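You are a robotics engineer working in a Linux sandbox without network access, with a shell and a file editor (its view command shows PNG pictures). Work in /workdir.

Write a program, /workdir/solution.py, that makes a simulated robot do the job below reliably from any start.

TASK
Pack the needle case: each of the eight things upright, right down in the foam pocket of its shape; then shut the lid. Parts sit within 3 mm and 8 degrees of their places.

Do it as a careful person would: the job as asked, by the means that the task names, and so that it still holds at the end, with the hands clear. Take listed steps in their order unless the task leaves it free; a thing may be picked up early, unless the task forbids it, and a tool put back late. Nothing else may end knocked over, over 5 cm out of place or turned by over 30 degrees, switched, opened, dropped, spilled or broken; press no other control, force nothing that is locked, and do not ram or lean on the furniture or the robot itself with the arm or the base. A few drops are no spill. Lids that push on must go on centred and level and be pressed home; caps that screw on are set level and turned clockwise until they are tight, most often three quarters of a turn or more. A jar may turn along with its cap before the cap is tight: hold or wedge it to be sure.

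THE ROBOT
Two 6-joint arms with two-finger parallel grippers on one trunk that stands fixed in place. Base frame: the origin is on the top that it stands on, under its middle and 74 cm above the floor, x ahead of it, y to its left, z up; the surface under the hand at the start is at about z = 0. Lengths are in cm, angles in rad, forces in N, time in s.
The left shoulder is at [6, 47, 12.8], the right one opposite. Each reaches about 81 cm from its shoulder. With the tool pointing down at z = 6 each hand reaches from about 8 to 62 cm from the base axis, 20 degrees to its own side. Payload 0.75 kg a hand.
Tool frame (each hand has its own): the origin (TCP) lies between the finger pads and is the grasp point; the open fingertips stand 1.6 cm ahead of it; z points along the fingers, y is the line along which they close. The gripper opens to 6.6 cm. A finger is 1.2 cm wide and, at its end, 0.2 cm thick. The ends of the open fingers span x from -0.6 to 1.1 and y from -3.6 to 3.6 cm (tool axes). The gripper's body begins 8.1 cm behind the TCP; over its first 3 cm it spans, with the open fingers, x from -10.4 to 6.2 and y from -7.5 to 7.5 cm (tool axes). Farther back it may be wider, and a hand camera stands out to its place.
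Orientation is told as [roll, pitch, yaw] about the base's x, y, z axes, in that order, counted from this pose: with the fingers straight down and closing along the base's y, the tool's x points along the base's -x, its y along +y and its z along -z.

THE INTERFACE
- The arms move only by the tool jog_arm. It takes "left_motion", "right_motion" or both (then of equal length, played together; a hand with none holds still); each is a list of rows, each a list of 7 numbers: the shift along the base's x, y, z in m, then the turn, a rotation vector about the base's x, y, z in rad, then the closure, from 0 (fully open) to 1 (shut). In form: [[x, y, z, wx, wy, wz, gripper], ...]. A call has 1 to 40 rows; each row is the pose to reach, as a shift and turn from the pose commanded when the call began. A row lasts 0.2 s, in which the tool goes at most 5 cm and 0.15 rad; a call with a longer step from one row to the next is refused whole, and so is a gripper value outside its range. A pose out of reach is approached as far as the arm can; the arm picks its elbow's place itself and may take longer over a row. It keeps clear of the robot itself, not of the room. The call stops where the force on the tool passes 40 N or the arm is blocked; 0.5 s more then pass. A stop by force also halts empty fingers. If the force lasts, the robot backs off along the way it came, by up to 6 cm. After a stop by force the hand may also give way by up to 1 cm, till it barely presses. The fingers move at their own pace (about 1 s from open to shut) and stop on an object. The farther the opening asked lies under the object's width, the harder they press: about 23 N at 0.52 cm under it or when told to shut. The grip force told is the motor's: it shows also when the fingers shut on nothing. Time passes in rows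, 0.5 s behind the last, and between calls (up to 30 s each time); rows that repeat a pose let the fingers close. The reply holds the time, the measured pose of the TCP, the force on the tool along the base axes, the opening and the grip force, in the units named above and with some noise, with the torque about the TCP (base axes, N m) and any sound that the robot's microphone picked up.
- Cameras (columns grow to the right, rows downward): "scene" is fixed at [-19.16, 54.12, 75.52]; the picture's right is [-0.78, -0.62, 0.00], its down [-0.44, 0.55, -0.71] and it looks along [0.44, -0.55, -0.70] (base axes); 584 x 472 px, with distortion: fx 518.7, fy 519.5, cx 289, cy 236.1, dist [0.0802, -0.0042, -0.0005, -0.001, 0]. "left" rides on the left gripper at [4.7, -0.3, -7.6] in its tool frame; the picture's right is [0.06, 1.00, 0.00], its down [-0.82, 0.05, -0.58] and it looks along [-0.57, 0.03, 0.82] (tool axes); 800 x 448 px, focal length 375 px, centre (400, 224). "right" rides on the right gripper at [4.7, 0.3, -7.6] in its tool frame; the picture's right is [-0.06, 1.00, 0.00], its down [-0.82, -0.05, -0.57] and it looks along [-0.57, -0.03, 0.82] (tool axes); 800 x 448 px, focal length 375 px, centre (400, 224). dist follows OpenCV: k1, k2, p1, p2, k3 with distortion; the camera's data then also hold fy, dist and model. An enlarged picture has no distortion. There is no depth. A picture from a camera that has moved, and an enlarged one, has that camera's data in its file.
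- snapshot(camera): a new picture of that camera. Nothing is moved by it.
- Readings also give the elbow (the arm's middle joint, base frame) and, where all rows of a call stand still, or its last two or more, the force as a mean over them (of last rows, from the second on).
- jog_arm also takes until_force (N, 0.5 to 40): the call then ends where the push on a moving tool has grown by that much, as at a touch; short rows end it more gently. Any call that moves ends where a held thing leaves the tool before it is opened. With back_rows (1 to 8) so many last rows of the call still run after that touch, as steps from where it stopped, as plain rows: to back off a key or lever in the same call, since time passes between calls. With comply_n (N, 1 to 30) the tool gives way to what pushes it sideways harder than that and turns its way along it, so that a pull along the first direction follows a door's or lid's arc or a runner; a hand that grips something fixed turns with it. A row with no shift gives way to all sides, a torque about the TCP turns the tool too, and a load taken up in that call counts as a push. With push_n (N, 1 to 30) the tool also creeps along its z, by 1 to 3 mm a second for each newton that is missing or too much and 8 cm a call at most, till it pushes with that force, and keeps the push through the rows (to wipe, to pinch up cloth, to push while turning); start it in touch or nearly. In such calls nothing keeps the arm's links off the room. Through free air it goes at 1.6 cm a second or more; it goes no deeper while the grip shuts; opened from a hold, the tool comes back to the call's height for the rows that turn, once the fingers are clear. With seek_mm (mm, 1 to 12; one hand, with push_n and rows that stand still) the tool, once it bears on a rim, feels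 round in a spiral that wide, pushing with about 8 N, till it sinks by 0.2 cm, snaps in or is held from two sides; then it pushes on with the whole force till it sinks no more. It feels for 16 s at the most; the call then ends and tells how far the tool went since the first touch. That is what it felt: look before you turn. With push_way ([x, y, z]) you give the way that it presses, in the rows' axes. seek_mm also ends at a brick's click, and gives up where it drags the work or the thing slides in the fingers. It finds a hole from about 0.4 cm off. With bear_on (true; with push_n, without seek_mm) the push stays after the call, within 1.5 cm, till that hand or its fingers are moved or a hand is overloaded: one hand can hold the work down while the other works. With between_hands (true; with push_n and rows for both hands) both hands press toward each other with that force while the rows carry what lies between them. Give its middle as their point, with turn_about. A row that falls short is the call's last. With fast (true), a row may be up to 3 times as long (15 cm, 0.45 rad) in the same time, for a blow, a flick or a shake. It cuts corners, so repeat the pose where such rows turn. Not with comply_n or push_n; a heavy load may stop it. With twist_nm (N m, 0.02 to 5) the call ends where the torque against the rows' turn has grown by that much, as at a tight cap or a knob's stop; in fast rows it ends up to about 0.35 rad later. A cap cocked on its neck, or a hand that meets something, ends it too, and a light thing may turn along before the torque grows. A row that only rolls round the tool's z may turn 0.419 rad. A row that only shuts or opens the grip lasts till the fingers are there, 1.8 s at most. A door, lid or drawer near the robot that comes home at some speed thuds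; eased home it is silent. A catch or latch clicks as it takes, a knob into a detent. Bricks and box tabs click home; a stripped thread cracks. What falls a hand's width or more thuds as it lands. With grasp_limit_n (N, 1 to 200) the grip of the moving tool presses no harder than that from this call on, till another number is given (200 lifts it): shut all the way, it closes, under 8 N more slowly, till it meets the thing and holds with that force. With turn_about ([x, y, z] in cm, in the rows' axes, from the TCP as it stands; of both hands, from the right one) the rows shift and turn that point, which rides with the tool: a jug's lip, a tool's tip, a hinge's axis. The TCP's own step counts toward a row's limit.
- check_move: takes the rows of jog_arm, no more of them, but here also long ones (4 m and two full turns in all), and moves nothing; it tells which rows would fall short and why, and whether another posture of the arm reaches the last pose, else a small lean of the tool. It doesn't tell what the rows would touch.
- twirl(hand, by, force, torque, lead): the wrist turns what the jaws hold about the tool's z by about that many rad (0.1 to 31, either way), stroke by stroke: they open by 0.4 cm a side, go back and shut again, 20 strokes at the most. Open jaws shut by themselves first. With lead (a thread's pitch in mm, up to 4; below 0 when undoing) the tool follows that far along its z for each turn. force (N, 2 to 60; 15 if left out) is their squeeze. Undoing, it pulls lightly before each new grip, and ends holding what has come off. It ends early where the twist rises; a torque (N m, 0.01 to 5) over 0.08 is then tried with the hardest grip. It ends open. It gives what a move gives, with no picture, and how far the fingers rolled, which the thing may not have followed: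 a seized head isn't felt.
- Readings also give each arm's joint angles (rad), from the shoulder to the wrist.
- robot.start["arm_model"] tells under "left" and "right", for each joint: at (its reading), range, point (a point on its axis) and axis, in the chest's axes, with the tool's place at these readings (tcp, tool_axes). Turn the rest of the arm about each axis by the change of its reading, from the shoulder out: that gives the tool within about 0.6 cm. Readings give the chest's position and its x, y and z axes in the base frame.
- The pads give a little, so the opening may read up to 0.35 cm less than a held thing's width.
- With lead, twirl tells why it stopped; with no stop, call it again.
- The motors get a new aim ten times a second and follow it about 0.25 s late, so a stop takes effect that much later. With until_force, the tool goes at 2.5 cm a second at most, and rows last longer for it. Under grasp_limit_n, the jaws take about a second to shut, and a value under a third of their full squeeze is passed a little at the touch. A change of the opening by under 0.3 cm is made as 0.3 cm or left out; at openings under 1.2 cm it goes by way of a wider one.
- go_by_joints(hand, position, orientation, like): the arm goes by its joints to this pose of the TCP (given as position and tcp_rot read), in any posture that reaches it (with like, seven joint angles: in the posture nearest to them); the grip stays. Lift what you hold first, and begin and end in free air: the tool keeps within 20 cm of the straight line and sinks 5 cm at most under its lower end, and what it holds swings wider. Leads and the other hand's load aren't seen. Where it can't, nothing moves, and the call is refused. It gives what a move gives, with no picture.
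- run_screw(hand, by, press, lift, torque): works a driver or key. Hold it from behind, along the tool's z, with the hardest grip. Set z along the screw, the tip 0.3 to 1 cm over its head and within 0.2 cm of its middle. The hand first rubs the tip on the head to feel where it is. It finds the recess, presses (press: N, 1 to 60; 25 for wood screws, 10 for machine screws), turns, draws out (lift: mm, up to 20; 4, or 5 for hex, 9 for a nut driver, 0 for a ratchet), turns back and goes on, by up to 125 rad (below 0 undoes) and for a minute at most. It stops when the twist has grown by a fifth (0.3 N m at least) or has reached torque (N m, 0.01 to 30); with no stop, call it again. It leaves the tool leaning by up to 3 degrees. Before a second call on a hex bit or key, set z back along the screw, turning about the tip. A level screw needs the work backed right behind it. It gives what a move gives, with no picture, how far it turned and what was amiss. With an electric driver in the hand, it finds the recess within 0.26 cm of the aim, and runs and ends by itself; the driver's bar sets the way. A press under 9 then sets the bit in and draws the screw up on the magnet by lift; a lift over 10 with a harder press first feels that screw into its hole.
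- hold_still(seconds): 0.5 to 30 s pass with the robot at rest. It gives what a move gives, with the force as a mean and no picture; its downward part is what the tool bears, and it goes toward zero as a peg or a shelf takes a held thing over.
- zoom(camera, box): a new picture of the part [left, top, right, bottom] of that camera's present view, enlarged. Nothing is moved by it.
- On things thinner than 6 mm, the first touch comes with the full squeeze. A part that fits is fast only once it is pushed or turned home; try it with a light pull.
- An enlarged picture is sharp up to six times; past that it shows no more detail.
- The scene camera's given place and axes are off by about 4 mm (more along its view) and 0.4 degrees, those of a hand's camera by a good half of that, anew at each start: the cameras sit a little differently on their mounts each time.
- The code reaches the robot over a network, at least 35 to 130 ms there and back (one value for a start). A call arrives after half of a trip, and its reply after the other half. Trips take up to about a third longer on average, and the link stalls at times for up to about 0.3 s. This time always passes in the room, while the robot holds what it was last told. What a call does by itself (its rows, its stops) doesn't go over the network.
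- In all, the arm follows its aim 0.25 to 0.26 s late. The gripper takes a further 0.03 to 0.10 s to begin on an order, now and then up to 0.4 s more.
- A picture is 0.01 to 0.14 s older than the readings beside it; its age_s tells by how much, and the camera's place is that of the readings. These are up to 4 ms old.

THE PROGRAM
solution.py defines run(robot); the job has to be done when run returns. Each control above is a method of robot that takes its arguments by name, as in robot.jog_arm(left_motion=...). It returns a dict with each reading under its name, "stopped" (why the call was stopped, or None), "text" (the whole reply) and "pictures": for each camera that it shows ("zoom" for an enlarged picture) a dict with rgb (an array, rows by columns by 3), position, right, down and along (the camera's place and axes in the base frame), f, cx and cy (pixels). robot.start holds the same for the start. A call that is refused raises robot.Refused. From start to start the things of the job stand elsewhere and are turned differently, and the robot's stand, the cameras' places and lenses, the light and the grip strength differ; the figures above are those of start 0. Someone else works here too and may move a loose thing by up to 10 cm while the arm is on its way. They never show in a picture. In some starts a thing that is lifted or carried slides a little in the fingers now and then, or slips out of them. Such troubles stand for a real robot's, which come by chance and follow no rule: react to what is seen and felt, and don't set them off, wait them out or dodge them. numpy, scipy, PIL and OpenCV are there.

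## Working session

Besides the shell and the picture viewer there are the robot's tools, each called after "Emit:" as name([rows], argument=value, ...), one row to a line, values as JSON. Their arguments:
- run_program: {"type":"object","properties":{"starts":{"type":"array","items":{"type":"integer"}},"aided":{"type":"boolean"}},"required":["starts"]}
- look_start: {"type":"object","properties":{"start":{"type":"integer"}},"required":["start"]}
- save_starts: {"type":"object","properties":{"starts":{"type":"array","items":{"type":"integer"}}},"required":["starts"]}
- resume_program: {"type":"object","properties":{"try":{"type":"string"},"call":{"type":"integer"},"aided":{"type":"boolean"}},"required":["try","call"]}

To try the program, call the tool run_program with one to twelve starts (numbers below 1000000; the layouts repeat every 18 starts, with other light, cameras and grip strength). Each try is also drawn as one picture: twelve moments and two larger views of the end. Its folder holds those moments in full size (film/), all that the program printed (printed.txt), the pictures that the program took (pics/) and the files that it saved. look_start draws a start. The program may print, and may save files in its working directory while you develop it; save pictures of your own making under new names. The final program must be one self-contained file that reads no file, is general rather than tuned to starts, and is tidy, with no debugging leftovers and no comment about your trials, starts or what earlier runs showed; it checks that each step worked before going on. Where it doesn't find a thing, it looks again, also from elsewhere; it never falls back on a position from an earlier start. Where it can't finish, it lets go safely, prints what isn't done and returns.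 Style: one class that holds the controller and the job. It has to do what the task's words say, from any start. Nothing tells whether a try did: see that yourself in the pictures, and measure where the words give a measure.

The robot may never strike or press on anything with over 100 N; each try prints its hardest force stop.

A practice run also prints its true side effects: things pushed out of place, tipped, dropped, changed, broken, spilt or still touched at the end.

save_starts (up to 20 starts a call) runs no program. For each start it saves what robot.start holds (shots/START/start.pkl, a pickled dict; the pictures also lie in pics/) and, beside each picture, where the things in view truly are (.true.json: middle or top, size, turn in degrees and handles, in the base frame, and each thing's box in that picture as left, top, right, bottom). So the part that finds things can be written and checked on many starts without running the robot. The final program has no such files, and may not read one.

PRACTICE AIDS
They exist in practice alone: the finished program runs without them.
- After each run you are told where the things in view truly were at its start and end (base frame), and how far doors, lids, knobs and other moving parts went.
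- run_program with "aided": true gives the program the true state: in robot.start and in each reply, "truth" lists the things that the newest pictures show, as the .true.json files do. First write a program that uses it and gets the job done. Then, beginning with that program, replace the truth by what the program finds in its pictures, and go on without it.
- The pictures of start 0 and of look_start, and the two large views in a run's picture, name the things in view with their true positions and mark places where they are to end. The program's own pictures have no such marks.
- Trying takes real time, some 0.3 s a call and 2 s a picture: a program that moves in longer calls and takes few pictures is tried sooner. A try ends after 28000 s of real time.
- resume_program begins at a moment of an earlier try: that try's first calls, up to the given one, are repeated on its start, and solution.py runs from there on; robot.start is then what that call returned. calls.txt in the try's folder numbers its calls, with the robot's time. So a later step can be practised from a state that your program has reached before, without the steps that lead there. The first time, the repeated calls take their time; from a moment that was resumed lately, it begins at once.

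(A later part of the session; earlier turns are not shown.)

```bash
cd /workdir && cat src/30_seeing.py src/40_things.py
```

```text
    # ------------------------------------------------------------------------------------------ looking

    @staticmethod
    def white_of(rgb):
        """A camera's colour cast, from the bright parts of a picture that mostly shows the grey table."""
        colours = cv2.blur(rgb, (5, 5)).reshape(-1, 3) + 1.0
        bright = colours[colours.sum(1) >= np.percentile(colours.sum(1), 70)]
        return np.median(bright / bright.mean(1, keepdims=True), 0).astype(np.float32)

    @staticmethod
    def camera_of(picture):
        axes = np.c_[picture['right'], picture['down'], picture['along']]
        return nudge(np.r_[picture['position'], Rotation.from_matrix(axes).as_rotvec()])

    def camera_pose(self, view, bias):
        pose = view.given @ nudge(bias[..., MOUNTS[view.camera]]) @ nudge(bias[..., VIEW])
        if view.camera == 'scene':
            return pose
        return tool_pose(view.camera, view.joints + bias[..., OFFSETS[view.camera]]) @ pose

    def look(self, camera):
        """Takes a picture."""
        return self.view_of(camera, self.robot.snapshot(camera=camera)['pictures'][camera])

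    def look_closer(self, view, thing, margin=0.7):
        """Takes an enlarged picture of a thing; it is also exposed for that part alone."""
        pixels = pixels_of(view, carry(thing.pose @ shift(z=thing.kind.half[Z]), CORNERS * (thing.kind.half + margin)))
        size = np.array(view.free.shape[::-1])
        half = np.clip(np.ptp(np.clip(pixels, 0, size), axis=0) / 2, 0.16 * size, size / 2)
        centre = np.clip((np.clip(pixels.min(0), 0, size) + np.clip(pixels.max(0), 0, size)) / 2, half, size - half)
        part = np.r_[centre - half, centre + half].round().astype(int).tolist()
        return self.view_of(view.camera, self.robot.zoom(camera=view.camera, box=part)['pictures']['zoom'])

    def view_of(self, camera, picture):
        """A picture without cast or distortion, with its camera's pose and the part that the fingers cover."""
        image, focal = picture['rgb'] / self.white[camera], picture['f']
        centre = np.array([picture['cx'], picture['cy']]) - 0.5
        if 'dist' in picture:
            lens, ideal = (np.array([[focal, 0, centre[0]], [0, fy, centre[1]], [0, 0, 1]])
                           for fy in (picture['fy'], focal))
            image = cv2.undistort(image, lens, np.array(picture['dist']), None, ideal)
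        image = cv2.GaussianBlur(image, (0, 0), 0.7)
        view = Record(camera=camera, image=image, hsv=cv2.cvtColor(cv2.GaussianBlur(image, (0, 0), 0.7), cv2.COLOR_RGB2HSV),
                      focal=focal, centre=centre, given=self.camera_of(picture), masks={},
                      free=np.ones(image.shape[:2], np.uint8))
        if camera != 'scene':
            view.joints, view.gap = self.read_joints(camera), self.reading[camera + '_finger_gap']
            view.given = inverse(tool_pose(camera, view.joints)) @ view.given
            view.mount = view.given @ nudge(self.bias[MOUNTS[camera]])
            for shape in FINGER_SHAPES:
                for side in SIDE.values():
                    points = (shape + [0, view.gap / 2, 0]) * [1, side, 1]
                    paint(view.free, project(view, carry(inverse(view.mount), points)), 0)
            view.free = cv2.erode(view.free, np.ones((int(focal / 25),) * 2))
        view.pose = self.camera_pose(view, self.bias)
        return view

    @staticmethod
    def shows(view, points, boxes):
        """Whether points lie in the picture, covered neither by a box nor by a finger."""
        local = carry(inverse(view.pose), points)
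        pixels = project(view, local)
        inside = ((pixels > 3) & (pixels < np.array(view.free.shape[::-1]) - 4)).all(-1)
        column, row = np.moveaxis(np.where(inside[..., None], pixels, 0).astype(int), -1, 0)
        free = view.free[row, column] > 0
        if view.camera != 'scene':
            free |= np.abs(carry(view.mount, local)[..., Y]) < view.gap / 2 + 0.3
        return inside & free & ~hidden(view.pose[..., None, :3, 3], points, boxes)

    def covers(self, view, case=True):
        """The boxes of the large things that can hide others in a view."""
        boxes = list(MAST)
        if self.case_known:
            boxes += self.lid_boxes(self.lid_angle) + (self.case_boxes()[:1] if case else [])
        for arm in ARMS if view.camera == 'scene' else ():
            centres, radii = arm_balls(arm, self.joints(arm), OPEN)
            boxes += [box(shift(*centre), (0, 0, 0), 0.6 * radius) for centre, radius in zip(centres, radii)]
        return boxes

    def viewpoints(self, arm, targets, near, far, boxes=()):
        """Clear tool poses that aim the arm's camera at the targets, and which of them it sees from each."""
        view, count = self.view_of(arm, self.robot.start['pictures'][arm]), 1500
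        view.mount, view.gap = self.hands[arm].mount, 0.0
        azimuth, roll = self.random.uniform(0, 2 * np.pi, (2, count))
        poses = turn(Z, azimuth) @ turn(Y, self.random.uniform(0, 0.8, count)) @ turn(Z, roll) @ DOWN
        ways = (poses @ view.mount)[:, :3, :3] @ [0, -0.2, 1]
        aims = (targets[self.random.integers(len(targets), size=count)] + 3 * targets.mean(0)) / 4
        poses[:, :3, 3] = aims - ways * self.random.uniform(near, far, (count, 1)) - (poses @ view.mount)[:, :3, 3]
        poses = poses[(reserve(solve_joints(arm, poses)) > 0.05) & (ways[:, Z] < -0.65)]
        poses = poses[self.clearances(arm, solve_joints(arm, poses), OPEN, self.obstacles()).min(-1) > 2][:200]
        view.pose = poses @ view.mount
        return poses, self.shows(view, targets, self.covers(view) + list(boxes))

    def visit(self, arm, poses, merits):
        """Takes a picture from the best of the tool poses that there is a way to."""
        for index in np.argsort(-merits)[:4]:
            try:
                self.travel(arm, poses[index])
                self.set_gap(arm, OPEN)
                return self.look(arm)
            except self.Trouble:
                continue
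        raise self.Trouble(f'the {arm} camera can reach no place to look from')

    # ------------------------------------------------------------------------------------------ the room and the case

    def find_walls(self, view):
        """Puts walls where the bright table ends, ahead of the robot and to its right."""
        brightness = np.log(view.image.mean(2) + 8)
        self.walls = []
        for axis, sign, reaches, along in ((X, 1, np.arange(56, 86, 0.5), np.arange(-50, 50.0)),
                                           (Y, -1, np.arange(49, 78, 0.5), np.arange(18, 60.0))):
            points = grid(sign * reaches, along, [0])[:, [axis, 1 - axis, Z]]
            lines = sample(brightness, pixels_of(view, points).reshape(len(reaches), -1, 2))
            seen = self.shows(view, points, []).reshape(lines.shape)
            drops = (np.clip(lines[:-6] - lines[6:], -0.6, 0.6) * (seen[:-6] & seen[6:])).sum(1)
            drops /= np.maximum((seen[:-6] & seen[6:]).sum(1), 12)
            edge = reaches[drops.argmax() + 3] if drops.max() > 0.3 else reaches[12]
            self.walls.append(box(shift(*np.eye(3)[axis] * sign * (edge - 1 + 500)), (500, 500, 500)))

    def search_case(self, view):
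        """The pose at which the pattern of the pockets shows best in a view, or None."""
        cell, reach = 0.4, 40
        xs, ys, steps = np.arange(-5, 82, cell), np.arange(-40, 40, cell), cell * np.arange(-reach, reach + 1)
        colours = ['yellow'] + [pocket.kind.colour for pocket in self.pockets if pocket.filled]
        coloured = sample(np.max([colour_mask(view, colour) for colour in colours], 0),
                          pixels_of(view, grid(xs, ys, [3.7])).reshape(len(xs), len(ys), 2))
        points = grid(steps, steps, [0])
        pattern = -0.6 * (np.abs(points[:, :2]) < [CASE_X, CASE_Y]).all(1)
        for pocket in self.pockets:
            pattern[pocket_margin(pocket.kind, carry(inverse(pocket.seat), points)) > 0] = 1
        pattern = pattern.reshape(len(steps), -1).astype(np.float32)
        best = (0.12 * np.sum(pattern > 0), None)
        for yaw in circle(120):
            turned = cv2.warpAffine(pattern, cv2.getRotationMatrix2D((reach, reach), np.degrees(yaw), 1), pattern.shape)
            _, score, _, (j, i) = cv2.minMaxLoc(cv2.matchTemplate(coloured, turned, cv2.TM_CCORR))
            if score > best[0]:
                best = (score, shift(xs[i + reach], ys[j + reach]) @ turn(Z, yaw))
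        return best[1]

    def fit_case(self, view, guess=None):
        """Fits the case's edges in a view, from where it is expected or from a guess. If they fit, this
        improves the calibration and the case's pose."""
        channels = np.dstack([view.image.mean(2), view.image[..., :2].min(2) - view.image[..., 2]])
        channels = channels / (cv2.blur(channels[..., 0], (31, 31))[..., None] + 20)
        boxes = self.covers(view, case=False) + self.thing_boxes()
        held = view.camera != 'scene' and self.hands[view.camera].held
        if held:
            boxes.append(thing_box(Record(kind=held.kind, pose=view.pose @ inverse(view.mount) @ held.pose)))

        def match(_, pose, radius):
            eye = carry(inverse(pose), view.pose[:3, 3])[0]
            points, normals, yellow = case_edges(eye, [pocket for pocket in self.pockets if not pocket.filled])
            keep = self.shows(view, carry(pose, points), []) & ~hidden(
                carry(self.case_pose(), eye), carry(self.case_pose(), points), boxes)
            points, normals, yellow = points[keep], normals[keep], yellow[keep]
            if not len(points):
                return pins(points, points[:, :2])
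            pixels, ahead, inner = (pixels_of(view, carry(pose, points + 0.01 * way))
                                    for way in (0, np.cross([0, 0, 1], normals), normals))
            across = (ahead - pixels)[:, ::-1] * [1, -1] / length(ahead - pixels)[:, None]
            across *= np.sign(((inner - pixels) * across).sum(1))[:, None]
            lines, offsets = profiles(channels, pixels, across, radius)
            lines = np.where(yellow[:, None], lines[..., 1], lines[..., 0])
            found, strength = peaks(lines[:, 2:] - lines[:, :-2], np.exp(-(offsets[1:-1] / radius) ** 2), offsets[1:-1])
            good = strength > 0.025
            return points[good], (pixels + found[:, None] * across)[good], across[good], len(points)

        def place(step):
            return view.pose @ inverse(self.camera_pose(view, self.bias + step)) @ self.case_pose(self.bias + step)

        stages = [(radius, match) for radius in (12, 8, 5, 3, 3)]
        if guess is not None:
            marks = grid([-9, 0, 9], [-4, 4], [3.7])
            stages.insert(0, (20, lambda *_: pins(marks, pixels_of(view, carry(guess, marks)))))
        step, doubt, fitting, sought = converge([view], place, self.doubt, stages)
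        view.misses_case = sought > 100 and fitting < 0.35 * sought
        if fitting < max(50, 0.55 * sought):
            return False
        self.bias, self.doubt = self.bias + step, doubt
        view.pose = self.camera_pose(view, self.bias)
        self.forget(VIEW, VIEW_SPREAD)
        self.bias[VIEW] = 0
        return True

    def forget(self, part, spread):
        """Treats some unknowns as known no better than to this spread."""
        self.doubt[part, :] = self.doubt[:, part] = 0
        self.doubt[part, part] = np.diag(spread ** 2)

    def locate_case(self, view, anew=False):
        """Searches a view for the case and fits it there; anew, it may be anywhere."""
        guess = self.search_case(view)
        if guess is None:
            return False
        before = self.bias, self.doubt
        if anew:
            self.bias, self.doubt = self.bias.copy(), self.doubt.copy()
            self.bias[CASE] = guess[X, 3], guess[Y, 3], np.arctan2(guess[Y, X], guess[X, X])
            self.forget(CASE, SPREAD[CASE])
        if self.fit_case(view, guess):
            self.case_known = True
            return True
        self.bias, self.doubt = before
        return False

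    def watch_case(self, view):
        """Fits the case in a view, and breaks off the present step if the case is not where it was.
        The scene camera often sees little of it, so it has to find the case elsewhere to say so."""
        if self.fit_case(view) or not view.misses_case or self.case_doubted:
            return
        before = self.bias, self.doubt
        found = self.locate_case(view if view.camera == 'scene' else self.look('scene'), anew=True)
        step = change(self.case_pose(before[0]), self.case_pose())
        if not found or length(step * [1, 1, 1, 0, 0, 15]) < 2.5:
            self.bias, self.doubt = before
            if view.camera == 'scene':
                return
            self.locate_case(view, anew=True)
        self.case_doubted = True
        raise self.Trouble('the case is not where it was')

    def calibrate(self, arm, count):
        """Looks at the case in postures that differ as much as they can, until so many views have fitted."""
        hand, postures = self.hands[arm], []
        for _ in range(count + 6):
            if self.case_known:
                targets = carry(self.case_pose(), grid(np.linspace(-13, 13, 7), np.linspace(-8, 8, 5), [RIM_Z + 0.1]))
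                poses, seen = self.viewpoints(arm, targets, 20, 36)
            else:
                poses, seen = self.viewpoints(arm, grid(np.arange(14, 62, 4), np.arange(-20, 21, 4), [FOAM_Z]), 30, 50)
            joints = solve_joints(arm, poses)
            novelty = np.min([length((joints - old) * [2, 2, 2, 1.5, 1.5, 0.6]) for old in postures]
                             + [np.full(len(poses), 2.0)], 0)
            view = self.visit(arm, poses, seen.mean(1) ** 2 * novelty)
            postures.append(view.joints)
            if (self.locate_case(view, anew=not self.case_known or self.case_doubted)
                    or (not hand.slack and self.fit_case(view))):
                hand.slack, self.case_doubted = max(0.0, hand.slack - 1), False
                count -= 1
                if not count:
                    return
        raise self.Trouble(f'the {arm} camera does not find the case')

    # ------------------------------------------------------------------------------------------ the things

    def silhouette(self, view, kind, pose):
        """The slabs of a thing from far to near: their points, their pixels and their colour.
        What lies below the foam's top is raised to it."""
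        height = carry(inverse(pose), view.pose[:3, 3])[0, Z]
        floor = self.support(pose[:3, 3])
        slabs = []
        for points, colour in sorted(kind.slabs, key=lambda slab: -np.abs(slab[0][:, Z] - height).min()):
            placed = carry(pose, points)
            if placed[:, Z].max() > floor:
                placed[:, Z] = np.maximum(placed[:, Z], floor - 0.2)
                slabs.append((points, pixels_of(view, placed), colour))
< truncated lines 259-307 >
... usable, pose, radius):
        """Finds a thing's outline and the borders of its colour near where they would lie at a pose."""
        slabs, boxes = self.silhouette(view, kind, pose), self.covers(view)
        labels = np.zeros(view.free.shape, np.float32)
        for number, (_, pixels, _) in enumerate(slabs, 1):
            paint(labels, pixels, number)
        coloured = np.array([False] + [colour == kind.colour for _, _, colour in slabs])
        parts = [(np.zeros((0, 3)), np.zeros((0, 2)), np.zeros((0, 2)), np.zeros(0, bool))]
        for number, (points, pixels, _) in enumerate(slabs, 1):
            hull = cv2.convexHull(pixels.astype(np.float32), returnPoints=False).ravel()
            sides = pixels[np.roll(hull, -1)] - pixels[hull]
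            ends = np.cumsum(length(sides))
            spots = np.linspace(0, ends[-1], int(np.clip(ends[-1] / 4, 12, 120)), endpoint=False)
            side = np.searchsorted(ends, spots, 'right')
            share = 1 - ((ends[side] - spots) / length(sides[side]))[:, None]
            points = points[hull[side]] * (1 - share) + points[np.roll(hull, -1)[side]] * share
            at = pixels_of(view, carry(pose, points))
            normals = sides[side][:, ::-1] * [1, -1] / length(sides[side])[:, None]
            inner, outer = np.round(sample(labels, np.round([at - 2 * normals, at + 2.5 * normals]))).astype(int)
            keep = (inner == number) & (outer < number) & self.shows(view, carry(pose, points), boxes)
            border = coloured[inner] != coloured[outer]
            keep &= border | (outer == 0)
            parts.append((points[keep], at[keep], normals[keep] * (1 if coloured[number] else -1), border[keep]))
        points, pixels, normals, border = (np.concatenate(part) for part in zip(*parts))
        if not len(points):
            return pins(points, pixels)
        lines, offsets = profiles(view.image, pixels, normals, radius)
        inside, _ = profiles(colour_mask(view, kind.colour), pixels - 2.5 * normals, normals, radius)
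        outside, _ = profiles(colour_mask(view, kind.colour) * usable, pixels + 3 * normals, normals, radius)
        preference = np.where(border[:, None], 0.15 + inside, 0.3) * (1.05 - outside) * np.exp(-(offsets / radius) ** 2)
        found, strength = peaks(length(lines[:, 4:] - lines[:, :-4]), preference[:, 2:-2], offsets[2:-2])
        good = strength > 2
        return points[good], (pixels + found[:, None] * normals)[good], normals[good], len(points)

    def fit_thing(self, views, kind, guesses, frame, spread, reach, pocket=None, tries=2, edges=0.15):
        """The best fit of a thing in some views, from guesses that are each a pose and a handicap. It may
        differ from them by the spread, which is given as shifts and turns in a frame. Its merit is its
        colour score, and the share of its edges that fit, weighed by `edges`."""
        usable = {id(view): self.telling(view, kind, pocket) for view in views}
        poses, handicaps = (np.array(column) for column in zip(*guesses))
        ratings = {id(view): self.rate(view, kind, poses, reach, usable[id(view)]) for view in views}
        corners = (CORNERS + [0, 0, 1]) * kind.half
        scale = np.mean([view.focal / length(view.pose[:3, 3] - frame[:3, 3]) for view in views])
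        fits = []
        for index in np.argsort(handicaps - np.mean([rating[0] for rating in ratings.values()], 0))[:tries]:
            def place(step):
                return frame @ nudge(step) @ inverse(frame) @ poses[index]

            def roughly(view, *_):
                return pins(corners, pixels_of(view, carry(poses[index], corners)) + ratings[id(view)][1][index])

            def finely(view, pose, radius):
                return self.match_thing(view, kind, usable[id(view)], pose, radius)

            stages = [(20, roughly)] + [(max(3.0, size * scale), finely) for size in (0.3, 0.18, 0.1, 0.06)]
            step, _, fitting, sought = converge(views, place, np.diag(spread) ** 2, stages, max(1.2, 0.07 * scale))
            score, _, seen = (np.mean(column) for column in zip(*(
                self.rate(view, kind, [place(step)], 0, usable[id(view)]) for view in views)))
            share = fitting / (sought + 1)
            fits.append(Record(kind=kind, pose=place(step), score=score * (fitting >= 8), seen=seen, fitting=fitting,
                               share=share, merit=score + edges * share - handicaps[index], sure=True))
        return max(fits, key=lambda fit: fit.merit)

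    def sightings(self, view):
        """The loose things that a view shows, the clearest first. They are looked for under patches of
        their colour and where they were before."""
        found = []
        for kind in KINDS:
            if all(pocket.filled for pocket in self.pockets if pocket.kind is kind):
                continue
            spots = self.patches(view, kind)
            for known in [middle(thing) for thing in self.loose if thing.kind is kind]:
                if self.shows(view, known, self.covers(view))[0] and all(length(known - spot) > 1 for spot in spots):
                    spots.append(known)
            found += [self.fit_loose(view, kind, shift(*spot[:2], self.support(spot))) for spot in spots]
        things = []
        for thing in sorted(found, key=lambda thing: -thing.merit):
            clear = thing.score > 0.78 and thing.seen > 0.75 if thing.surplus else thing.score > 0.66
            if clear and not any(same_place(thing, other) for other in things):
                things.append(thing)
        return things

    def patches(self, view, kind):
        """Where the middles of things would be that account for the patches of a kind's colour in a view."""
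        blobs = colour_mask(view, kind.colour) * self.telling(view, kind) * view.free
        blobs = cv2.morphologyEx(blobs, cv2.MORPH_CLOSE, np.ones((5, 5)))
        _, _, stats, centres = cv2.connectedComponentsWithStats(blobs.astype(np.uint8))
        spots, upset = [], kind.name in self.upset
        for area, way in zip(stats[1:, cv2.CC_STAT_AREA], rays(view, centres[1:])):
            for level in (0.0, FOAM_Z)[:1 + upset]:
                height = (kind.half[Z] + kind.half.min()) / 2 if upset else kind.half[Z]
                depth = (level + height - view.pose[Z, 3]) / min(way[Z], -0.01)
                spot = view.pose[:3, 3] + depth * way
                if (area > 12 and 0.8 < area * (depth / view.focal) ** 2 < 60 and self.support(spot) == level
                        and -10 < spot[X] < 75 and abs(spot[Y]) < 60):
                    spots.append(spot)
        return spots

    def fit_loose(self, view, kind, place):
        """The best fit of a thing near a place on the table or on the foam. It is sure if it lies as it
        was known to lie, and surplus if all of its kind are thought to be elsewhere."""
        known = next((thing for thing in self.loose
                      if thing.kind is kind and length((middle(thing) - place[:3, 3])[:2]) < 3.0), None)
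        expected = np.eye(4) if known is None else known.pose
        guesses = [shift(*place[:2, 3] - middle(known)[:2]) @ known.pose] if known else []
        if not (known and known.sure and place[Z, 3]):
            guesses += [place @ pose for pose in lying_poses(kind)]
        handicap = 0.04 + 0.7 * length(view.pose[:3, 3] - place[:3, 3]) / view.focal
        spread = [3, 3, 0.04, 0.004, 0.004, 0.2] if place[Z, 3] == 0 else [0.5, 0.5, 0.1, 0.03, 0.03, 0.1]
        fit = self.fit_thing([view], kind, [(pose, handicap * (not lies_alike(kind, pose, expected)))
                                            for pose in guesses], place, spread, 2.2)
        fit.sure = lies_alike(kind, fit.pose, expected) and (known.sure if known else kind.name not in self.upset)
        fit.surplus = not known and self.missing(kind) <= 0
        fit.merit -= 0.12 * fit.surplus
        return fit

    def observe(self, view, wanted=None):
        """Updates the list of loose things from a view, and gives those that it shows. A glimpse doesn't
        replace a better sighting, except of the wanted thing."""
        things, kept = self.sightings(view), []
        for old in self.loose:
            again = [new for new in things if same_place(new, old)]
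            if again and again[0].seen < min(0.6, old.seen) and old is not wanted:
                things = [new for new in things if new is not again[0]]
                kept.append(old)
            elif not again:
                (score,), _, (seen,) = self.rate(view, old.kind, [old.pose], 1.5, self.telling(view, old.kind))
                strayed = any(new.surplus and new.kind is old.kind and length(middle(new) - middle(old)) < 13
                              for new in things)
                if score > 0.4 or not (strayed or (seen > 0.7 and view.camera != 'scene')):
                    kept.append(old)
        self.loose = []
        for thing in [new for new in things if not new.surplus] + kept + [new for new in things if new.surplus]:
            if self.missing(thing.kind) > 0:
                self.loose.append(thing)
        return [new for new in things if any(new is thing for thing in self.loose)]

    def look_at(self, thing, earlier=()):
        """Takes an enlarged picture of a thing at a slant, from another side than some earlier views."""
        targets, options = carry(thing.pose, (0.7 * CORNERS * [1, 1, 0.3] + [0, 0, 1.8]) * thing.kind.half), []
        for arm in ARMS:
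            poses, seen = self.viewpoints(arm, targets, 15, 26, self.thing_boxes(thing))
            ways = (poses @ self.hands[arm].mount)[:, :3, 3] - middle(thing)
            ways /= length(ways)[:, None]
            others = [view.pose[:3, 3] - middle(thing) for view in earlier] + [np.array([0, 0, 1.0])]
            merits = seen.mean(1) ** 2 * np.min([length(ways - way / length(way)) for way in others], 0)
            merits *= 1 + 0.3 * any(view.camera == arm for view in earlier[-1:])
            options.append((merits.max(initial=0), arm, poses, merits))
        view = self.visit(*max(options, key=lambda option: option[0])[1:])
        self.watch_case(view)
        return self.look_closer(view, thing, 2.0)

    def examine(self, thing):
        """Looks from three sides how a thing lies that may have fallen over: as supposed, on one of its
        sides, or leaning on something."""
        kind, views = thing.kind, []
        for _ in range(3):
            views.append(self.look_at(thing, views))
        self.loose, self.lost_near = [other for other in self.loose if other is not thing], middle(thing)
        centre, down = shift(*middle(thing)), shift(z=-kind.half[Z])
        place = shift(*centre[:2, 3], self.support(centre[:3, 3]))
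        fits = [self.fit_thing(views, kind, [(place @ pose, 0) for pose in lying_poses(kind)], place,
                               [3, 3, 0.04, 0.004, 0.004, 0.2], 2.5, tries=8)]
        supposed = [thing.pose, fits[0].pose] + [
            shift(z=rise) @ self.seated(pocket).pose for pocket in self.pockets for rise in (0, 0.7)
            if pocket.kind is kind and not pocket.filled and same_place(self.seated(pocket), thing)]
        spins = np.pad(Rotation.random(400, self.random).as_rotvec(), ((0, 0), (3, 0)))
        for poses, handicap in ((supposed, 0.025), (centre @ nudge(spins) @ down, 0.04)):
            for _ in range(2):
                fits.append(self.fit_thing(views, kind, [(pose, handicap) for pose in poses], centre,
                                           [3, 3, 3, 0.4, 0.4, 0.4], 2.5, tries=8))
                poses = [fits[-1].pose]
        fit = max(fits, key=lambda fit: fit.merit - 0.15 * self.sinking(fit))
        if fit.score < 0.66:
            raise self.Trouble(f'the {kind.name} is not where it was')
        over = fit.pose @ shift(z=kind.half[Z]) @ turn(Y, np.pi) @ down
        if kind is DRIVE and self.lettering(views, over) > self.lettering(views, fit.pose):
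            fit.pose = over
        self.loose.append(fit)

    def sinking(self, thing):
        """By how much more than can be measured a thing would reach into the table or the foam."""
        points = carry(thing.pose, np.vstack([points for points, _ in thing.kind.slabs]))
        depths = self.support(points) - points[:, Z]
        for pocket in self.pockets:
            local = carry(inverse(self.seated(pocket).pose), points)
            depths = np.minimum(depths, np.maximum(-pocket_margin(pocket.kind, local), -local[:, Z]))
        return max(depths.max() - 0.25, 0)

    def lettering(self, views, pose):
        """How much contrast the views show on the upper halves of the drive's faces, which bear its label."""
        total = 0.0
        for view in views:
            eye = carry(inverse(pose), view.pose[:3, 3])[0]
            points = carry(pose, grid(np.linspace(-1.8, 1.8, 37), [np.sign(eye[Y]) * 0.8], np.linspace(2.7, 3.8, 8)))
            red = np.log(sample(view.image[..., 0], pixels_of(view, points).reshape(37, 8, 2)) + 10)
            seen = self.shows(view, points, self.covers(view)).reshape(red.shape)
            total += np.sum(np.abs(np.diff(red, axis=0)) * seen[1:]) * max(abs(eye[Y]) / length(eye) - 0.2, 0)
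        return total

    def missing(self, kind):
        """How many things of a kind are not accounted for."""
        wanted = sum(pocket.kind is kind and not pocket.filled for pocket in self.pockets)
        return wanted - sum(thing.kind is kind for thing in self.loose)

    def search(self, around=None):
        """Looks over the table, first near a place if one is given, until no thing is missing."""
        spots = grid(np.arange(-2, 68, 3), np.arange(-51, 52, 3), [1.5])
        spots[:, Z] += self.support(spots)
        spots = spots[distances(spots, self.room_boxes() + self.lid_boxes(self.lid_angle)) > 1]
        worth = np.full(len(spots), 1.0)
        if around is not None:
            worth += 300 * np.exp(-length(spots[:, :2] - around[:2]) ** 2 / 100)
        for attempt in range(16):
            if not any(self.missing(kind) for kind in KINDS):
                return
            if attempt % 5 == 2:
                for arm in ARMS:
                    self.park(arm)
                self.observe(self.look('scene'))
                continue
            options = []
            for arm in ARMS:
                for spot in spots[self.random.choice(len(spots), 4, p=worth / worth.sum())]:
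                    near = length(spots - spot) < 22
                    poses, seen = self.viewpoints(arm, spots[near], 24, 42)
                    gains = seen @ worth[near] * (1 + (self.tool(arm)[Z, 3] < 22))
                    options.append((gains.max(initial=0), arm, poses, gains))
            view = self.visit(*max(options, key=lambda option: option[0])[1:])
            self.watch_case(view)
            self.observe(view)
            worth[self.shows(view, spots, self.covers(view)) & (length(spots - view.pose[:3, 3]) < 55)] *= 0.03
```

```bash
cd /workdir && sed -n 1,66p src/40_things.py
```

```text
    # ------------------------------------------------------------------------------------------ the things

    def silhouette(self, view, kind, pose):
        """The slabs of a thing from far to near: their points, their pixels and their colour.
        What lies below the foam's top is raised to it."""
        height = carry(inverse(pose), view.pose[:3, 3])[0, Z]
        floor = self.support(pose[:3, 3])
        slabs = []
        for points, colour in sorted(kind.slabs, key=lambda slab: -np.abs(slab[0][:, Z] - height).min()):
            placed = carry(pose, points)
            if placed[:, Z].max() > floor:
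                placed[:, Z] = np.maximum(placed[:, Z], floor - 0.2)
                slabs.append((points, pixels_of(view, placed), colour))
        return slabs

    def support(self, points):
        """The height of the surface under points."""
        local = carry(inverse(self.case_pose()), points).reshape(np.shape(points))
        return FOAM_Z * (self.case_known & (np.abs(local[..., :2]) < [CASE_X, CASE_Y]).all(-1))

    def telling(self, view, kind, but=None):
        """One where a thing's colour in a view can come neither from a packed thing nor from a pocket's floor."""
        usable = np.ones(view.free.shape, np.float32)
        for pocket in self.pockets if self.case_known else []:
            seat = self.seated(pocket).pose
            if pocket.filled and pocket is not but:
                for _, pixels, _ in self.silhouette(view, pocket.kind, seat):
                    paint(usable, pixels, 0)
            elif kind is WEIGHT and pocket is not but:
                rim = pocket_edge(pocket.kind)[0] * 1.15 + [0, 0, FOAM_Z - seat[Z, 3]]
                paint(usable, pixels_of(view, carry(seat, rim)), 0)
        return cv2.erode(usable, np.ones((5, 5)))

    def rate(self, view, kind, poses, reach, usable):
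        """How well a thing covers its colours in a view at each pose, if it may shift across the view by
        `reach`. Gives the scores up to one, the shifts in pixels and the shares that can be seen."""
        shapes = [self.silhouette(view, kind, pose) for pose in poses]
        depth = carry(inverse(view.pose) @ poses[0], [0, 0, kind.half[Z]])[0, Z]
        cell, border = max(0.16 * view.focal / max(depth, 5), 0.7), int(reach / 0.16)
        outlines = [pixels for shape in shapes for _, pixels, _ in shape] or [view.centre]
        everything = np.clip(np.vstack(outlines), -150, 950)
        low = everything.min(0) - 6 * cell
        columns, rows = ((everything.max(0) - low) / cell + 7).astype(int)
        pixels = low + cell * grid(np.arange(-border, rows + border), np.arange(-border, columns + border))[:, ::-1]
        ahead = view.pose[:3, 3] + rays(view, pixels) * max(depth - length(kind.half), 1)
        pixels = pixels.reshape(rows + 2 * border, -1, 2)
        usable = sample(usable, pixels) * self.shows(view, ahead, self.covers(view)).reshape(pixels.shape[:2])
        colours = sorted({colour for _, colour in kind.slabs if colour})
        shown = np.dstack([sample(colour_mask(view, colour), pixels) * usable for colour in colours])
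        results = []
        for shape in shapes:
            drawn = np.zeros((rows, columns, len(colours)), np.float32)
            for _, outline, colour in shape:
                paint(drawn, (outline - low) / cell, [int(colour == other) for other in colours])
            whole = drawn.max(2)
            hit, seen, around = (cv2.matchTemplate(image, pattern, cv2.TM_CCORR) for image, pattern in (
                (shown, drawn), (usable, whole), (shown.max(2), cv2.dilate(whole, np.ones((11, 11))))))
            _, score, _, place = cv2.minMaxLoc(2 * hit / (0.9 * seen + around + 0.1 * whole.sum() + 1))
            results.append((score, cell * (np.array(place) - border), seen[place[::-1]] / (whole.sum() + 1)))
        return [np.array(column) for column in zip(*results)]

    def match_thing(self, view, kind, usable, pose, radius):
        """Finds a thing's outline and the borders of its colour near where they would lie at a pose."""
        slabs, boxes = self.silhouette(view, kind, pose), self.covers(view)
        labels = np.zeros(view.free.shape, np.float32)
```

```bash
cd /workdir && cat src/50_plan.py src/60_handling.py
```

```text
    # ------------------------------------------------------------------------------------------ choosing grips

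    def holds(self, arm, thing, grips, taking, but=None, leeway=0.0):
        """For each grip, the lowest price of taking or leaving a thing with it, the tool's pose and the gap.

        To take a thing, the fingers may stand askew to it; it then turns as they close.
        """
        skews = np.array([0, -0.25, 0.25, -0.5, 0.5][:5 if taking and thing.kind.turns != ROUND else 1])
        spun = moved(thing.pose @ shift(z=thing.kind.half[Z]), np.outer(skews, [0, 0, 0, 0, 0, 1]))
        stands = (spun @ shift(z=-thing.kind.half[Z]))[:, None] @ alike(thing.kind)
        poses = stands.reshape(-1, 1, 4, 4) @ np.array([grip.pose for grip in grips])
        skews, widths = np.repeat(np.abs(skews), thing.kind.turns)[:, None], np.array([grip.width for grip in grips])
        gaps = np.minimum(widths + (TAKING_ROOM if taking else LEAVING_ROOM) + 4 * skews, OPEN)
        lean = np.arccos(np.clip(-poses[..., Z, Z], -1, 1))
        sight = poses[..., :2, :3] @ (self.hands[arm].mount - PINCH)[:3, 3] / 10
        end_on = np.exp(-(length(sight) / 0.3) ** 2)
        prices = 3 * lean ** 2 + 1.5 * end_on + 14 * skews + 0.3 * length(poses[..., :3, X] - self.tool(arm)[:3, X])
        prices[(lean > 1.2 + leeway) | (np.abs(poses[..., Z, Y]) > 0.35) | (widths + 5 * skews > 6)] = np.inf
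        for stage in (poses, self.before(poses)):
            good = np.isfinite(prices)
            prices[good] += self.strain(arm, stage[good], gaps[good], self.obstacles(but), leeway)
        best = prices.argmin(0), np.arange(len(grips))
        return prices[best] + [grip.price / 2 for grip in grips], poses[best], gaps[best]

    def before(self, poses):
        """From where the hand comes to tool poses: over the case from above, elsewhere along its fingers."""
        over_case = self.support((poses @ PINCH)[..., :3, 3]) > 0
        return np.where(over_case[..., None, None], HOVER @ poses, poses @ BACK)

    def plan(self, thing, pocket):
        """The best next move of a thing toward a pocket: into it, or to a place on the table from which it
        can be gripped better. Its price is infinite if there is none."""
        kind, seat = thing.kind, self.seated(pocket)
        takes = {arm: self.holds(arm, thing, kind.grips, True, thing)[0]
                 + pocket.failures * self.random.uniform(0, 1.5, len(kind.grips)) for arm in ARMS}
        gives = {arm: self.holds(arm, seat, kind.grips, False, thing)[0] for arm in ARMS}
        best = min((Record(price=(takes[arm] + gives[arm]).min(), arm=arm, thing=thing, pocket=pocket, goal=seat, direct=True,
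                           grip=kind.grips[(takes[arm] + gives[arm]).argmin()]) for arm in ARMS),
                   key=lambda move: move.price)
        ideal = 9 + sum(min(prices.min() for prices in ends.values()) for ends in (takes, gives))
        if best.price <= ideal:
            return best

        def link(ends, stop, taking):
            """The lowest price, with arm and grip, for a move between one of the ends and the stop."""
            options = [(np.inf, None, None)]
            for arm, prices in ends.items():
                chosen = [index for index in np.argsort(prices)[:40] if np.isfinite(prices[index])]
                if chosen:
                    totals = prices[chosen] + self.holds(arm, stop, [kind.grips[i] for i in chosen], taking, thing)[0]
                    options.append((totals.min(), arm, kind.grips[chosen[totals.argmin()]]))
            return min(options, key=lambda option: option[0])

        ways = resting(kind)
        steps_now = max(ways, key=lambda way: np.abs(way[0][Z, :2]) @ np.abs(thing.pose[Z, :2])
                        + way[0][Z, Z] * thing.pose[Z, Z])[1]
        ways = [way for way in ways if steps_now - 1 <= way[1] <= steps_now]
        for count, place in enumerate(self.free_places(thing, 200)):
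            lying, steps = ways[count % len(ways)]
            stop = Record(kind=kind, pose=place @ lying)
            first, arm, grip = link(takes, stop, False)
            if first + 6 < best.price:
                handy = min(length(place[:2, 3] - [32, side * 27]) for side in SIDE.values())
                price = 6 + first + min(link(gives, stop, True)[0], 30 * (steps + 1) + handy / 2 if steps_now else np.inf)
                if price < best.price:
                    best = Record(price=price, arm=arm, thing=thing, pocket=pocket, goal=stop, direct=False, grip=grip)
            if best.price < ideal + 0.1 * count:
                break
        return best

    def free_places(self, thing, count):
        """Poses on the table, turned at random, where there is room for a thing."""
        spots = self.random.uniform([12, -42, 3], [54, 42, 3], (6 * count, 3))
        spots = spots[distances(spots, self.obstacles(thing)[1:]) > length(thing.kind.half) + 3][:count]
        return shift(spots[:, X], spots[:, Y]) @ turn(Z, self.random.uniform(0, 2 * np.pi, len(spots)))

    def is_open(self, pocket, thing):
        """Whether no loose thing but this one lies in or across a pocket."""
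        edge = pocket_edge(pocket.kind)[0]
        mouth = carry(self.seated(pocket).pose, np.vstack([edge, edge / 2]) + [0, 0, FOAM_Z + 0.5 - pocket.seat[Z, 3]])
        return distances(mouth, [thing_box(other) for other in self.loose if other is not thing]).min() > 0

    def next_move(self):
        """The move to make next. Things that lie about in the case come first, then the pockets that are
        hard to reach. Pockets that gave trouble more than once come later."""
        def rank(pocket, thing):
            place = self.seated(pocket).pose[:2, 3]
            reach = min(length(place - [SHOULDER_X, side * SHOULDER_Y]) for side in SIDE.values())
            if self.support(middle(thing)):
                return pocket.failures // 2 - 2, 0.0
            return pocket.failures // 2, -reach

        pairs = [(pocket, thing) for pocket in self.pockets for thing in self.loose
                 if thing.kind is pocket.kind and not pocket.filled and self.is_open(pocket, thing)]
        for turn_rank in sorted({rank(*pair) for pair in pairs}):
            move = min((self.plan(thing, pocket) for pocket, thing in pairs if rank(pocket, thing) == turn_rank),
                       key=lambda move: move.price)
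            if np.isfinite(move.price):
                return move
        self.setbacks += 3
        raise self.Trouble('no thing can be taken to its pocket')

    # ------------------------------------------------------------------------------------------ taking and placing

    def hold(self, arm, thing, grip, taking):
        """The tool's pose and the gap with which to take or leave a thing in this grip."""
        (price,), (pose,), (gap,) = self.holds(arm, thing, [grip], taking, thing, leeway=0.25)
        if np.isinf(price):
            raise self.Trouble(f'the {arm} hand has no room for the {thing.kind.name}')
        return pose, gap

    def is_near(self, arm, pose):
        miss = change(self.tool(arm) @ PINCH, pose @ PINCH)
        return length(miss[:3]) < 1.6 and length(miss[3:]) < 0.35

    def holding(self, arm):
        return self.hands[arm].held is not None and self.reading[arm + '_finger_gap'] > 0.8

    def take(self, arm, thing, grip):
        """Comes up to a thing, measures it afresh, grips it and lifts it."""
        pose, gap = self.hold(arm, thing, grip, True)
        for _ in range(4):
            self.set_gap(arm, gap)
            self.travel(arm, self.before(pose))
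            view = self.look(arm)
            self.watch_case(view)
            same = [new for new in self.observe(view, thing) if new.kind is thing.kind
                    and length(middle(new) - middle(thing)) < 12]
            if not same:
                self.loose = [other for other in self.loose if other is not thing]
                raise self.Trouble(f'the {thing.kind.name} is not where it was')
            thing = min(same, key=lambda new: length(middle(new) - middle(thing)))
            if not thing.sure:
                raise self.Trouble(f'the {thing.kind.name} seems to have fallen over')
            pose, gap = self.hold(arm, thing, grip, True)
            if self.is_near(arm, self.before(pose)):
                break
        else:
            raise self.Trouble(f'the {thing.kind.name} does not stay in one place')
        self.set_gap(arm, gap)
        start = self.before(pose)
        self.settle(arm, start, 0.25)
        self.settle(arm, moved(start, 0.45 * change(start, pose)), 0.2)
        thing.sure = False
        self.glide(arm, pose, 0.4, free=False)
        miss = change(self.tool(arm) @ PINCH, pose @ PINCH)[:3]
        if miss @ pose[:3, Z] > 0.7 or length(miss) > 1.2:
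            raise self.Trouble(f'the fingers met something at the {thing.kind.name}')
        self.settle(arm, pose, 0.12, tries=2)
        if not -0.6 < self.set_gap(arm, 0) - grip.width < 0.4:
            raise self.Trouble(f'the fingers did not close on the {thing.kind.name}')
        held = self.hands[arm].held = Record(kind=thing.kind, grip=grip, pose=inverse(grip.pose))
        self.loose = [other for other in self.loose if other is not thing]
        standing = pose @ held.pose
        standing[:2, 3] += change(pose @ PINCH, self.tool(arm) @ PINCH)[:2] * 0.5
        view = self.look_closer(view, Record(kind=held.kind, pose=view.pose @ inverse(view.mount) @ held.pose))
        fit = self.fit_thing([view], held.kind, [(standing, 0)], shift(*standing[:3, 3]),
                             [0.3, 0.3, 0.06, 0.008, 0.008, 0.04], 0.6)
        held.pose = held.anchor = view.mount @ inverse(view.pose) @ (fit.pose if fit.score > 0.6 else standing)
        self.retreat(arm, HOVER @ self.tool(arm))

    def measure_held(self, arm):
        """Looks how the thing lies in the fingers; it may have slid or swung. Tells whether it showed well."""
        held = self.hands[arm].held
        if not self.holding(arm):
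            raise self.Trouble(f'the {held.kind.name} has left the fingers')
        view = self.look(arm)
        self.watch_case(view)
        view = self.look_closer(view, Record(kind=held.kind, pose=view.pose @ inverse(view.mount) @ held.pose))
        tool = view.pose @ inverse(view.mount)
        pinch = shift(*(tool @ PINCH)[:3, 3]) @ turn(Z, np.arctan2(-tool[X, Y], tool[Y, Y]))
        guesses = [(pinch @ shift(z=-slide) @ turn(Y, swing) @ inverse(pinch) @ tool @ held.anchor,
                    0.05 * abs(swing) + 0.02 * abs(slide))
                   for swing, slide in grid([0, -0.2, 0.2, -0.45, 0.45, -0.8, 0.8], [0, 0.8, -1.2])]
        slid = self.fit_thing([view], held.kind, guesses[:1], pinch, [0.05, 0.04, 0.3, 0.006, 0.012, 0.006], 0)
        shifted = self.fit_thing([view], held.kind, guesses, pinch, [0.3, 0.08, 0.5, 0.02, 0.15, 0.02], 1.0,
                                 tries=3 if slid.share > 0.7 else 8, edges=0.6)
        slipped = (shifted.fitting > 1.15 * slid.fitting + 5
                   or (shifted.score > slid.score + 0.04 and shifted.fitting > slid.fitting))
        fit = shifted if slipped else slid
        if fit.score < 0.65 and (fit.fitting < 50 or fit.share < 0.7):
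            return False
        held.pose = inverse(tool) @ fit.pose
        if slipped:
            held.anchor = held.pose
        return True

    def bring(self, arm, goal, exactly=True):
        """Carries the held thing to above a goal. Gives the tool's pose that will put it there."""
        held, seen = self.hands[arm].held, False
        for _ in range(5):
            pose, _ = self.hold(arm, goal, Record(pose=inverse(held.pose), width=held.grip.width, price=0), False)
            if seen and self.is_near(arm, self.above(arm, pose)):
                return pose
            self.travel(arm, self.above(arm, pose))
            seen = self.measure_held(arm) or not exactly
        raise self.Trouble(f'the {held.kind.name} is not seen to stay still in the fingers')

    def above(self, arm, pose):
        """The pose from which the hand lowers a thing."""
        return HOVER @ pose if self.support((pose @ PINCH)[:3, 3]) else shift(z=2.0) @ pose

    def let_go(self, arm):
        """Opens the fingers a little, draws them back and opens them wide."""
        hand = self.hands[arm]
        self.set_gap(arm, max(self.reading[arm + '_finger_gap'], hand.held.grip.width) + LEAVING_ROOM)
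        hand.held = None
        self.retreat(arm, self.before(self.tool(arm)))

    def set_down(self, arm, goal, sure=True):
        """Puts the held thing on the table."""
        pose = self.bring(arm, goal, exactly=False)
        self.settle(arm, shift(z=0.6) @ pose, 0.15)
        self.glide(arm, shift(z=-0.15) @ pose, 0.25, free=False)
        self.loose.append(Record(kind=goal.kind, pose=self.tool(arm) @ self.hands[arm].held.pose, seen=0, sure=sure))
        self.let_go(arm)

    def lay_down(self, arm):
        """Lowers the held thing where it is, and lets go."""
        held = self.hands[arm].held
        corners = carry(self.tool(arm) @ held.pose, (CORNERS + [0, 0, 1]) * held.kind.half)
        self.glide(arm, shift(z=(self.support(corners) - corners[:, Z]).max()) @ self.tool(arm), 0.25, free=False)
        self.let_go(arm)

    def press(self, arm, pose, height):
        """Lowers the held thing to a height over the tool pose that seats it. If it catches, it is pressed
        lightly and rocked in small circles. Tells whether it got there."""
        self.glide(arm, shift(z=height - 0.3) @ pose, 0.25, free=False)
        for radius in (0.2, 0.35, None):
            above = change(pose @ PINCH, self.tool(arm) @ PINCH)[Z]
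            if above < height + 0.25 or radius is None:
                return above < height + 0.25
            angles, swell = np.arange(1, 25) * np.pi / 4, np.sin(np.linspace(0.3, np.pi, 24)) ** 0.5
            steps = np.c_[radius * np.cos(angles), radius * np.sin(angles), np.zeros((24, 3)), 0.03 * np.sin(0.7 * angles)]
            centre = shift(z=max(height - 0.3, above - 0.7)) @ pose @ PINCH
            self.drive(arm, solve_joints(arm, moved(centre, steps * np.nan_to_num(swell)[:, None]) @ inverse(PINCH)), free=False)

    def insert(self, arm, pocket):
        """Lowers the held thing into its pocket until it stands on the floor, and checks it there. If it
        catches, it is lifted, measured again and tried a little to the side."""
        depth, entries = FOAM_Z - pocket.seat[Z, 3], 0
        for attempt in range(8):
            aside = turn(Z, 2.4 * attempt)[:3, X] * 0.09 * np.sqrt(attempt)
            pose = shift(*aside) @ self.bring(arm, self.seated(pocket))
            self.settle(arm, shift(z=depth + 0.45) @ pose, 0.05)
            self.doubt[CASE, CASE] += np.diag([0.05, 0.05, 0.003]) ** 2
            if self.press(arm, pose, depth - 0.6):
                entries += 1
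                pose[:2, 3] += change(pose @ PINCH, self.tool(arm) @ PINCH)[:2] / 2
                if self.press(arm, pose, 0) or entries == 3:
                    break
            self.glide(arm, HOVER @ pose, 0.5)
        else:
            raise self.Trouble(f'the {pocket.kind.name} does not go into its pocket')
        self.let_go(arm)
        pocket.filled = True
        view = self.look(arm)
        self.watch_case(view)
        self.check(pocket, self.look_closer(view, self.seated(pocket)))

    def sits_right(self, pocket, views):
        """Whether views show the thing right down and upright in its pocket."""
        seat = self.seated(pocket).pose
        guesses = [(shift(z=rise) @ seat, 0.02 * rise) for rise in (0, 0.6, 1.2, 2.2)]
        fit = self.fit_thing(views, pocket.kind, guesses, seat, [0.1, 0.1, 0.5, 0.06, 0.06, 0.04], 0.4, pocket)
        miss = change(seat, fit.pose)
        return fit.score > 0.65 and length(miss[:2]) < 0.3 and miss[Z] < 0.22 and length(miss[3:5]) < 0.1

    def check(self, pocket, view):
        """Checks a pocket in a view, and in doubt from two more sides. A thing that sits badly counts as loose."""
        if self.sits_right(pocket, [view]):
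            return
        thing, views = self.seated(pocket), []
        for _ in range(2):
            views.append(self.look_at(thing, views))
        if not self.sits_right(pocket, views):
            pocket.filled, thing.seen, thing.sure = False, 0, False
            self.upset.add(thing.kind.name)
            self.loose.append(thing)
            raise self.Trouble(f'the {pocket.kind.name} does not sit right in its pocket')

    def free_hand(self, arm):
        """Sets down what a hand holds, and draws it back."""
        hand = self.hands[arm]
        if self.holding(arm):
            self.retreat(arm, HOVER @ self.tool(arm))
            kind, grip = hand.held.kind, Record(pose=inverse(hand.held.pose), width=hand.held.grip.width, price=0)
            goals = [Record(kind=kind, pose=place @ lying, price=5 * steps + 0.1 * length((place - self.tool(arm))[:3, 3]))
                     for place in self.free_places(hand.held, 50) for lying, steps in resting(kind)]
            self.set_down(arm, min(goals, key=lambda goal: goal.price + self.holds(arm, goal, [grip], False)[0][0]), False)
        else:
            hand.held = None
            self.set_gap(arm, max(hand.gap, self.reading[arm + '_finger_gap'] + TAKING_ROOM * (not hand.gap)))
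            if self.tool(arm)[Z, 3] < 9:
                self.retreat(arm, self.before(self.tool(arm)))
```

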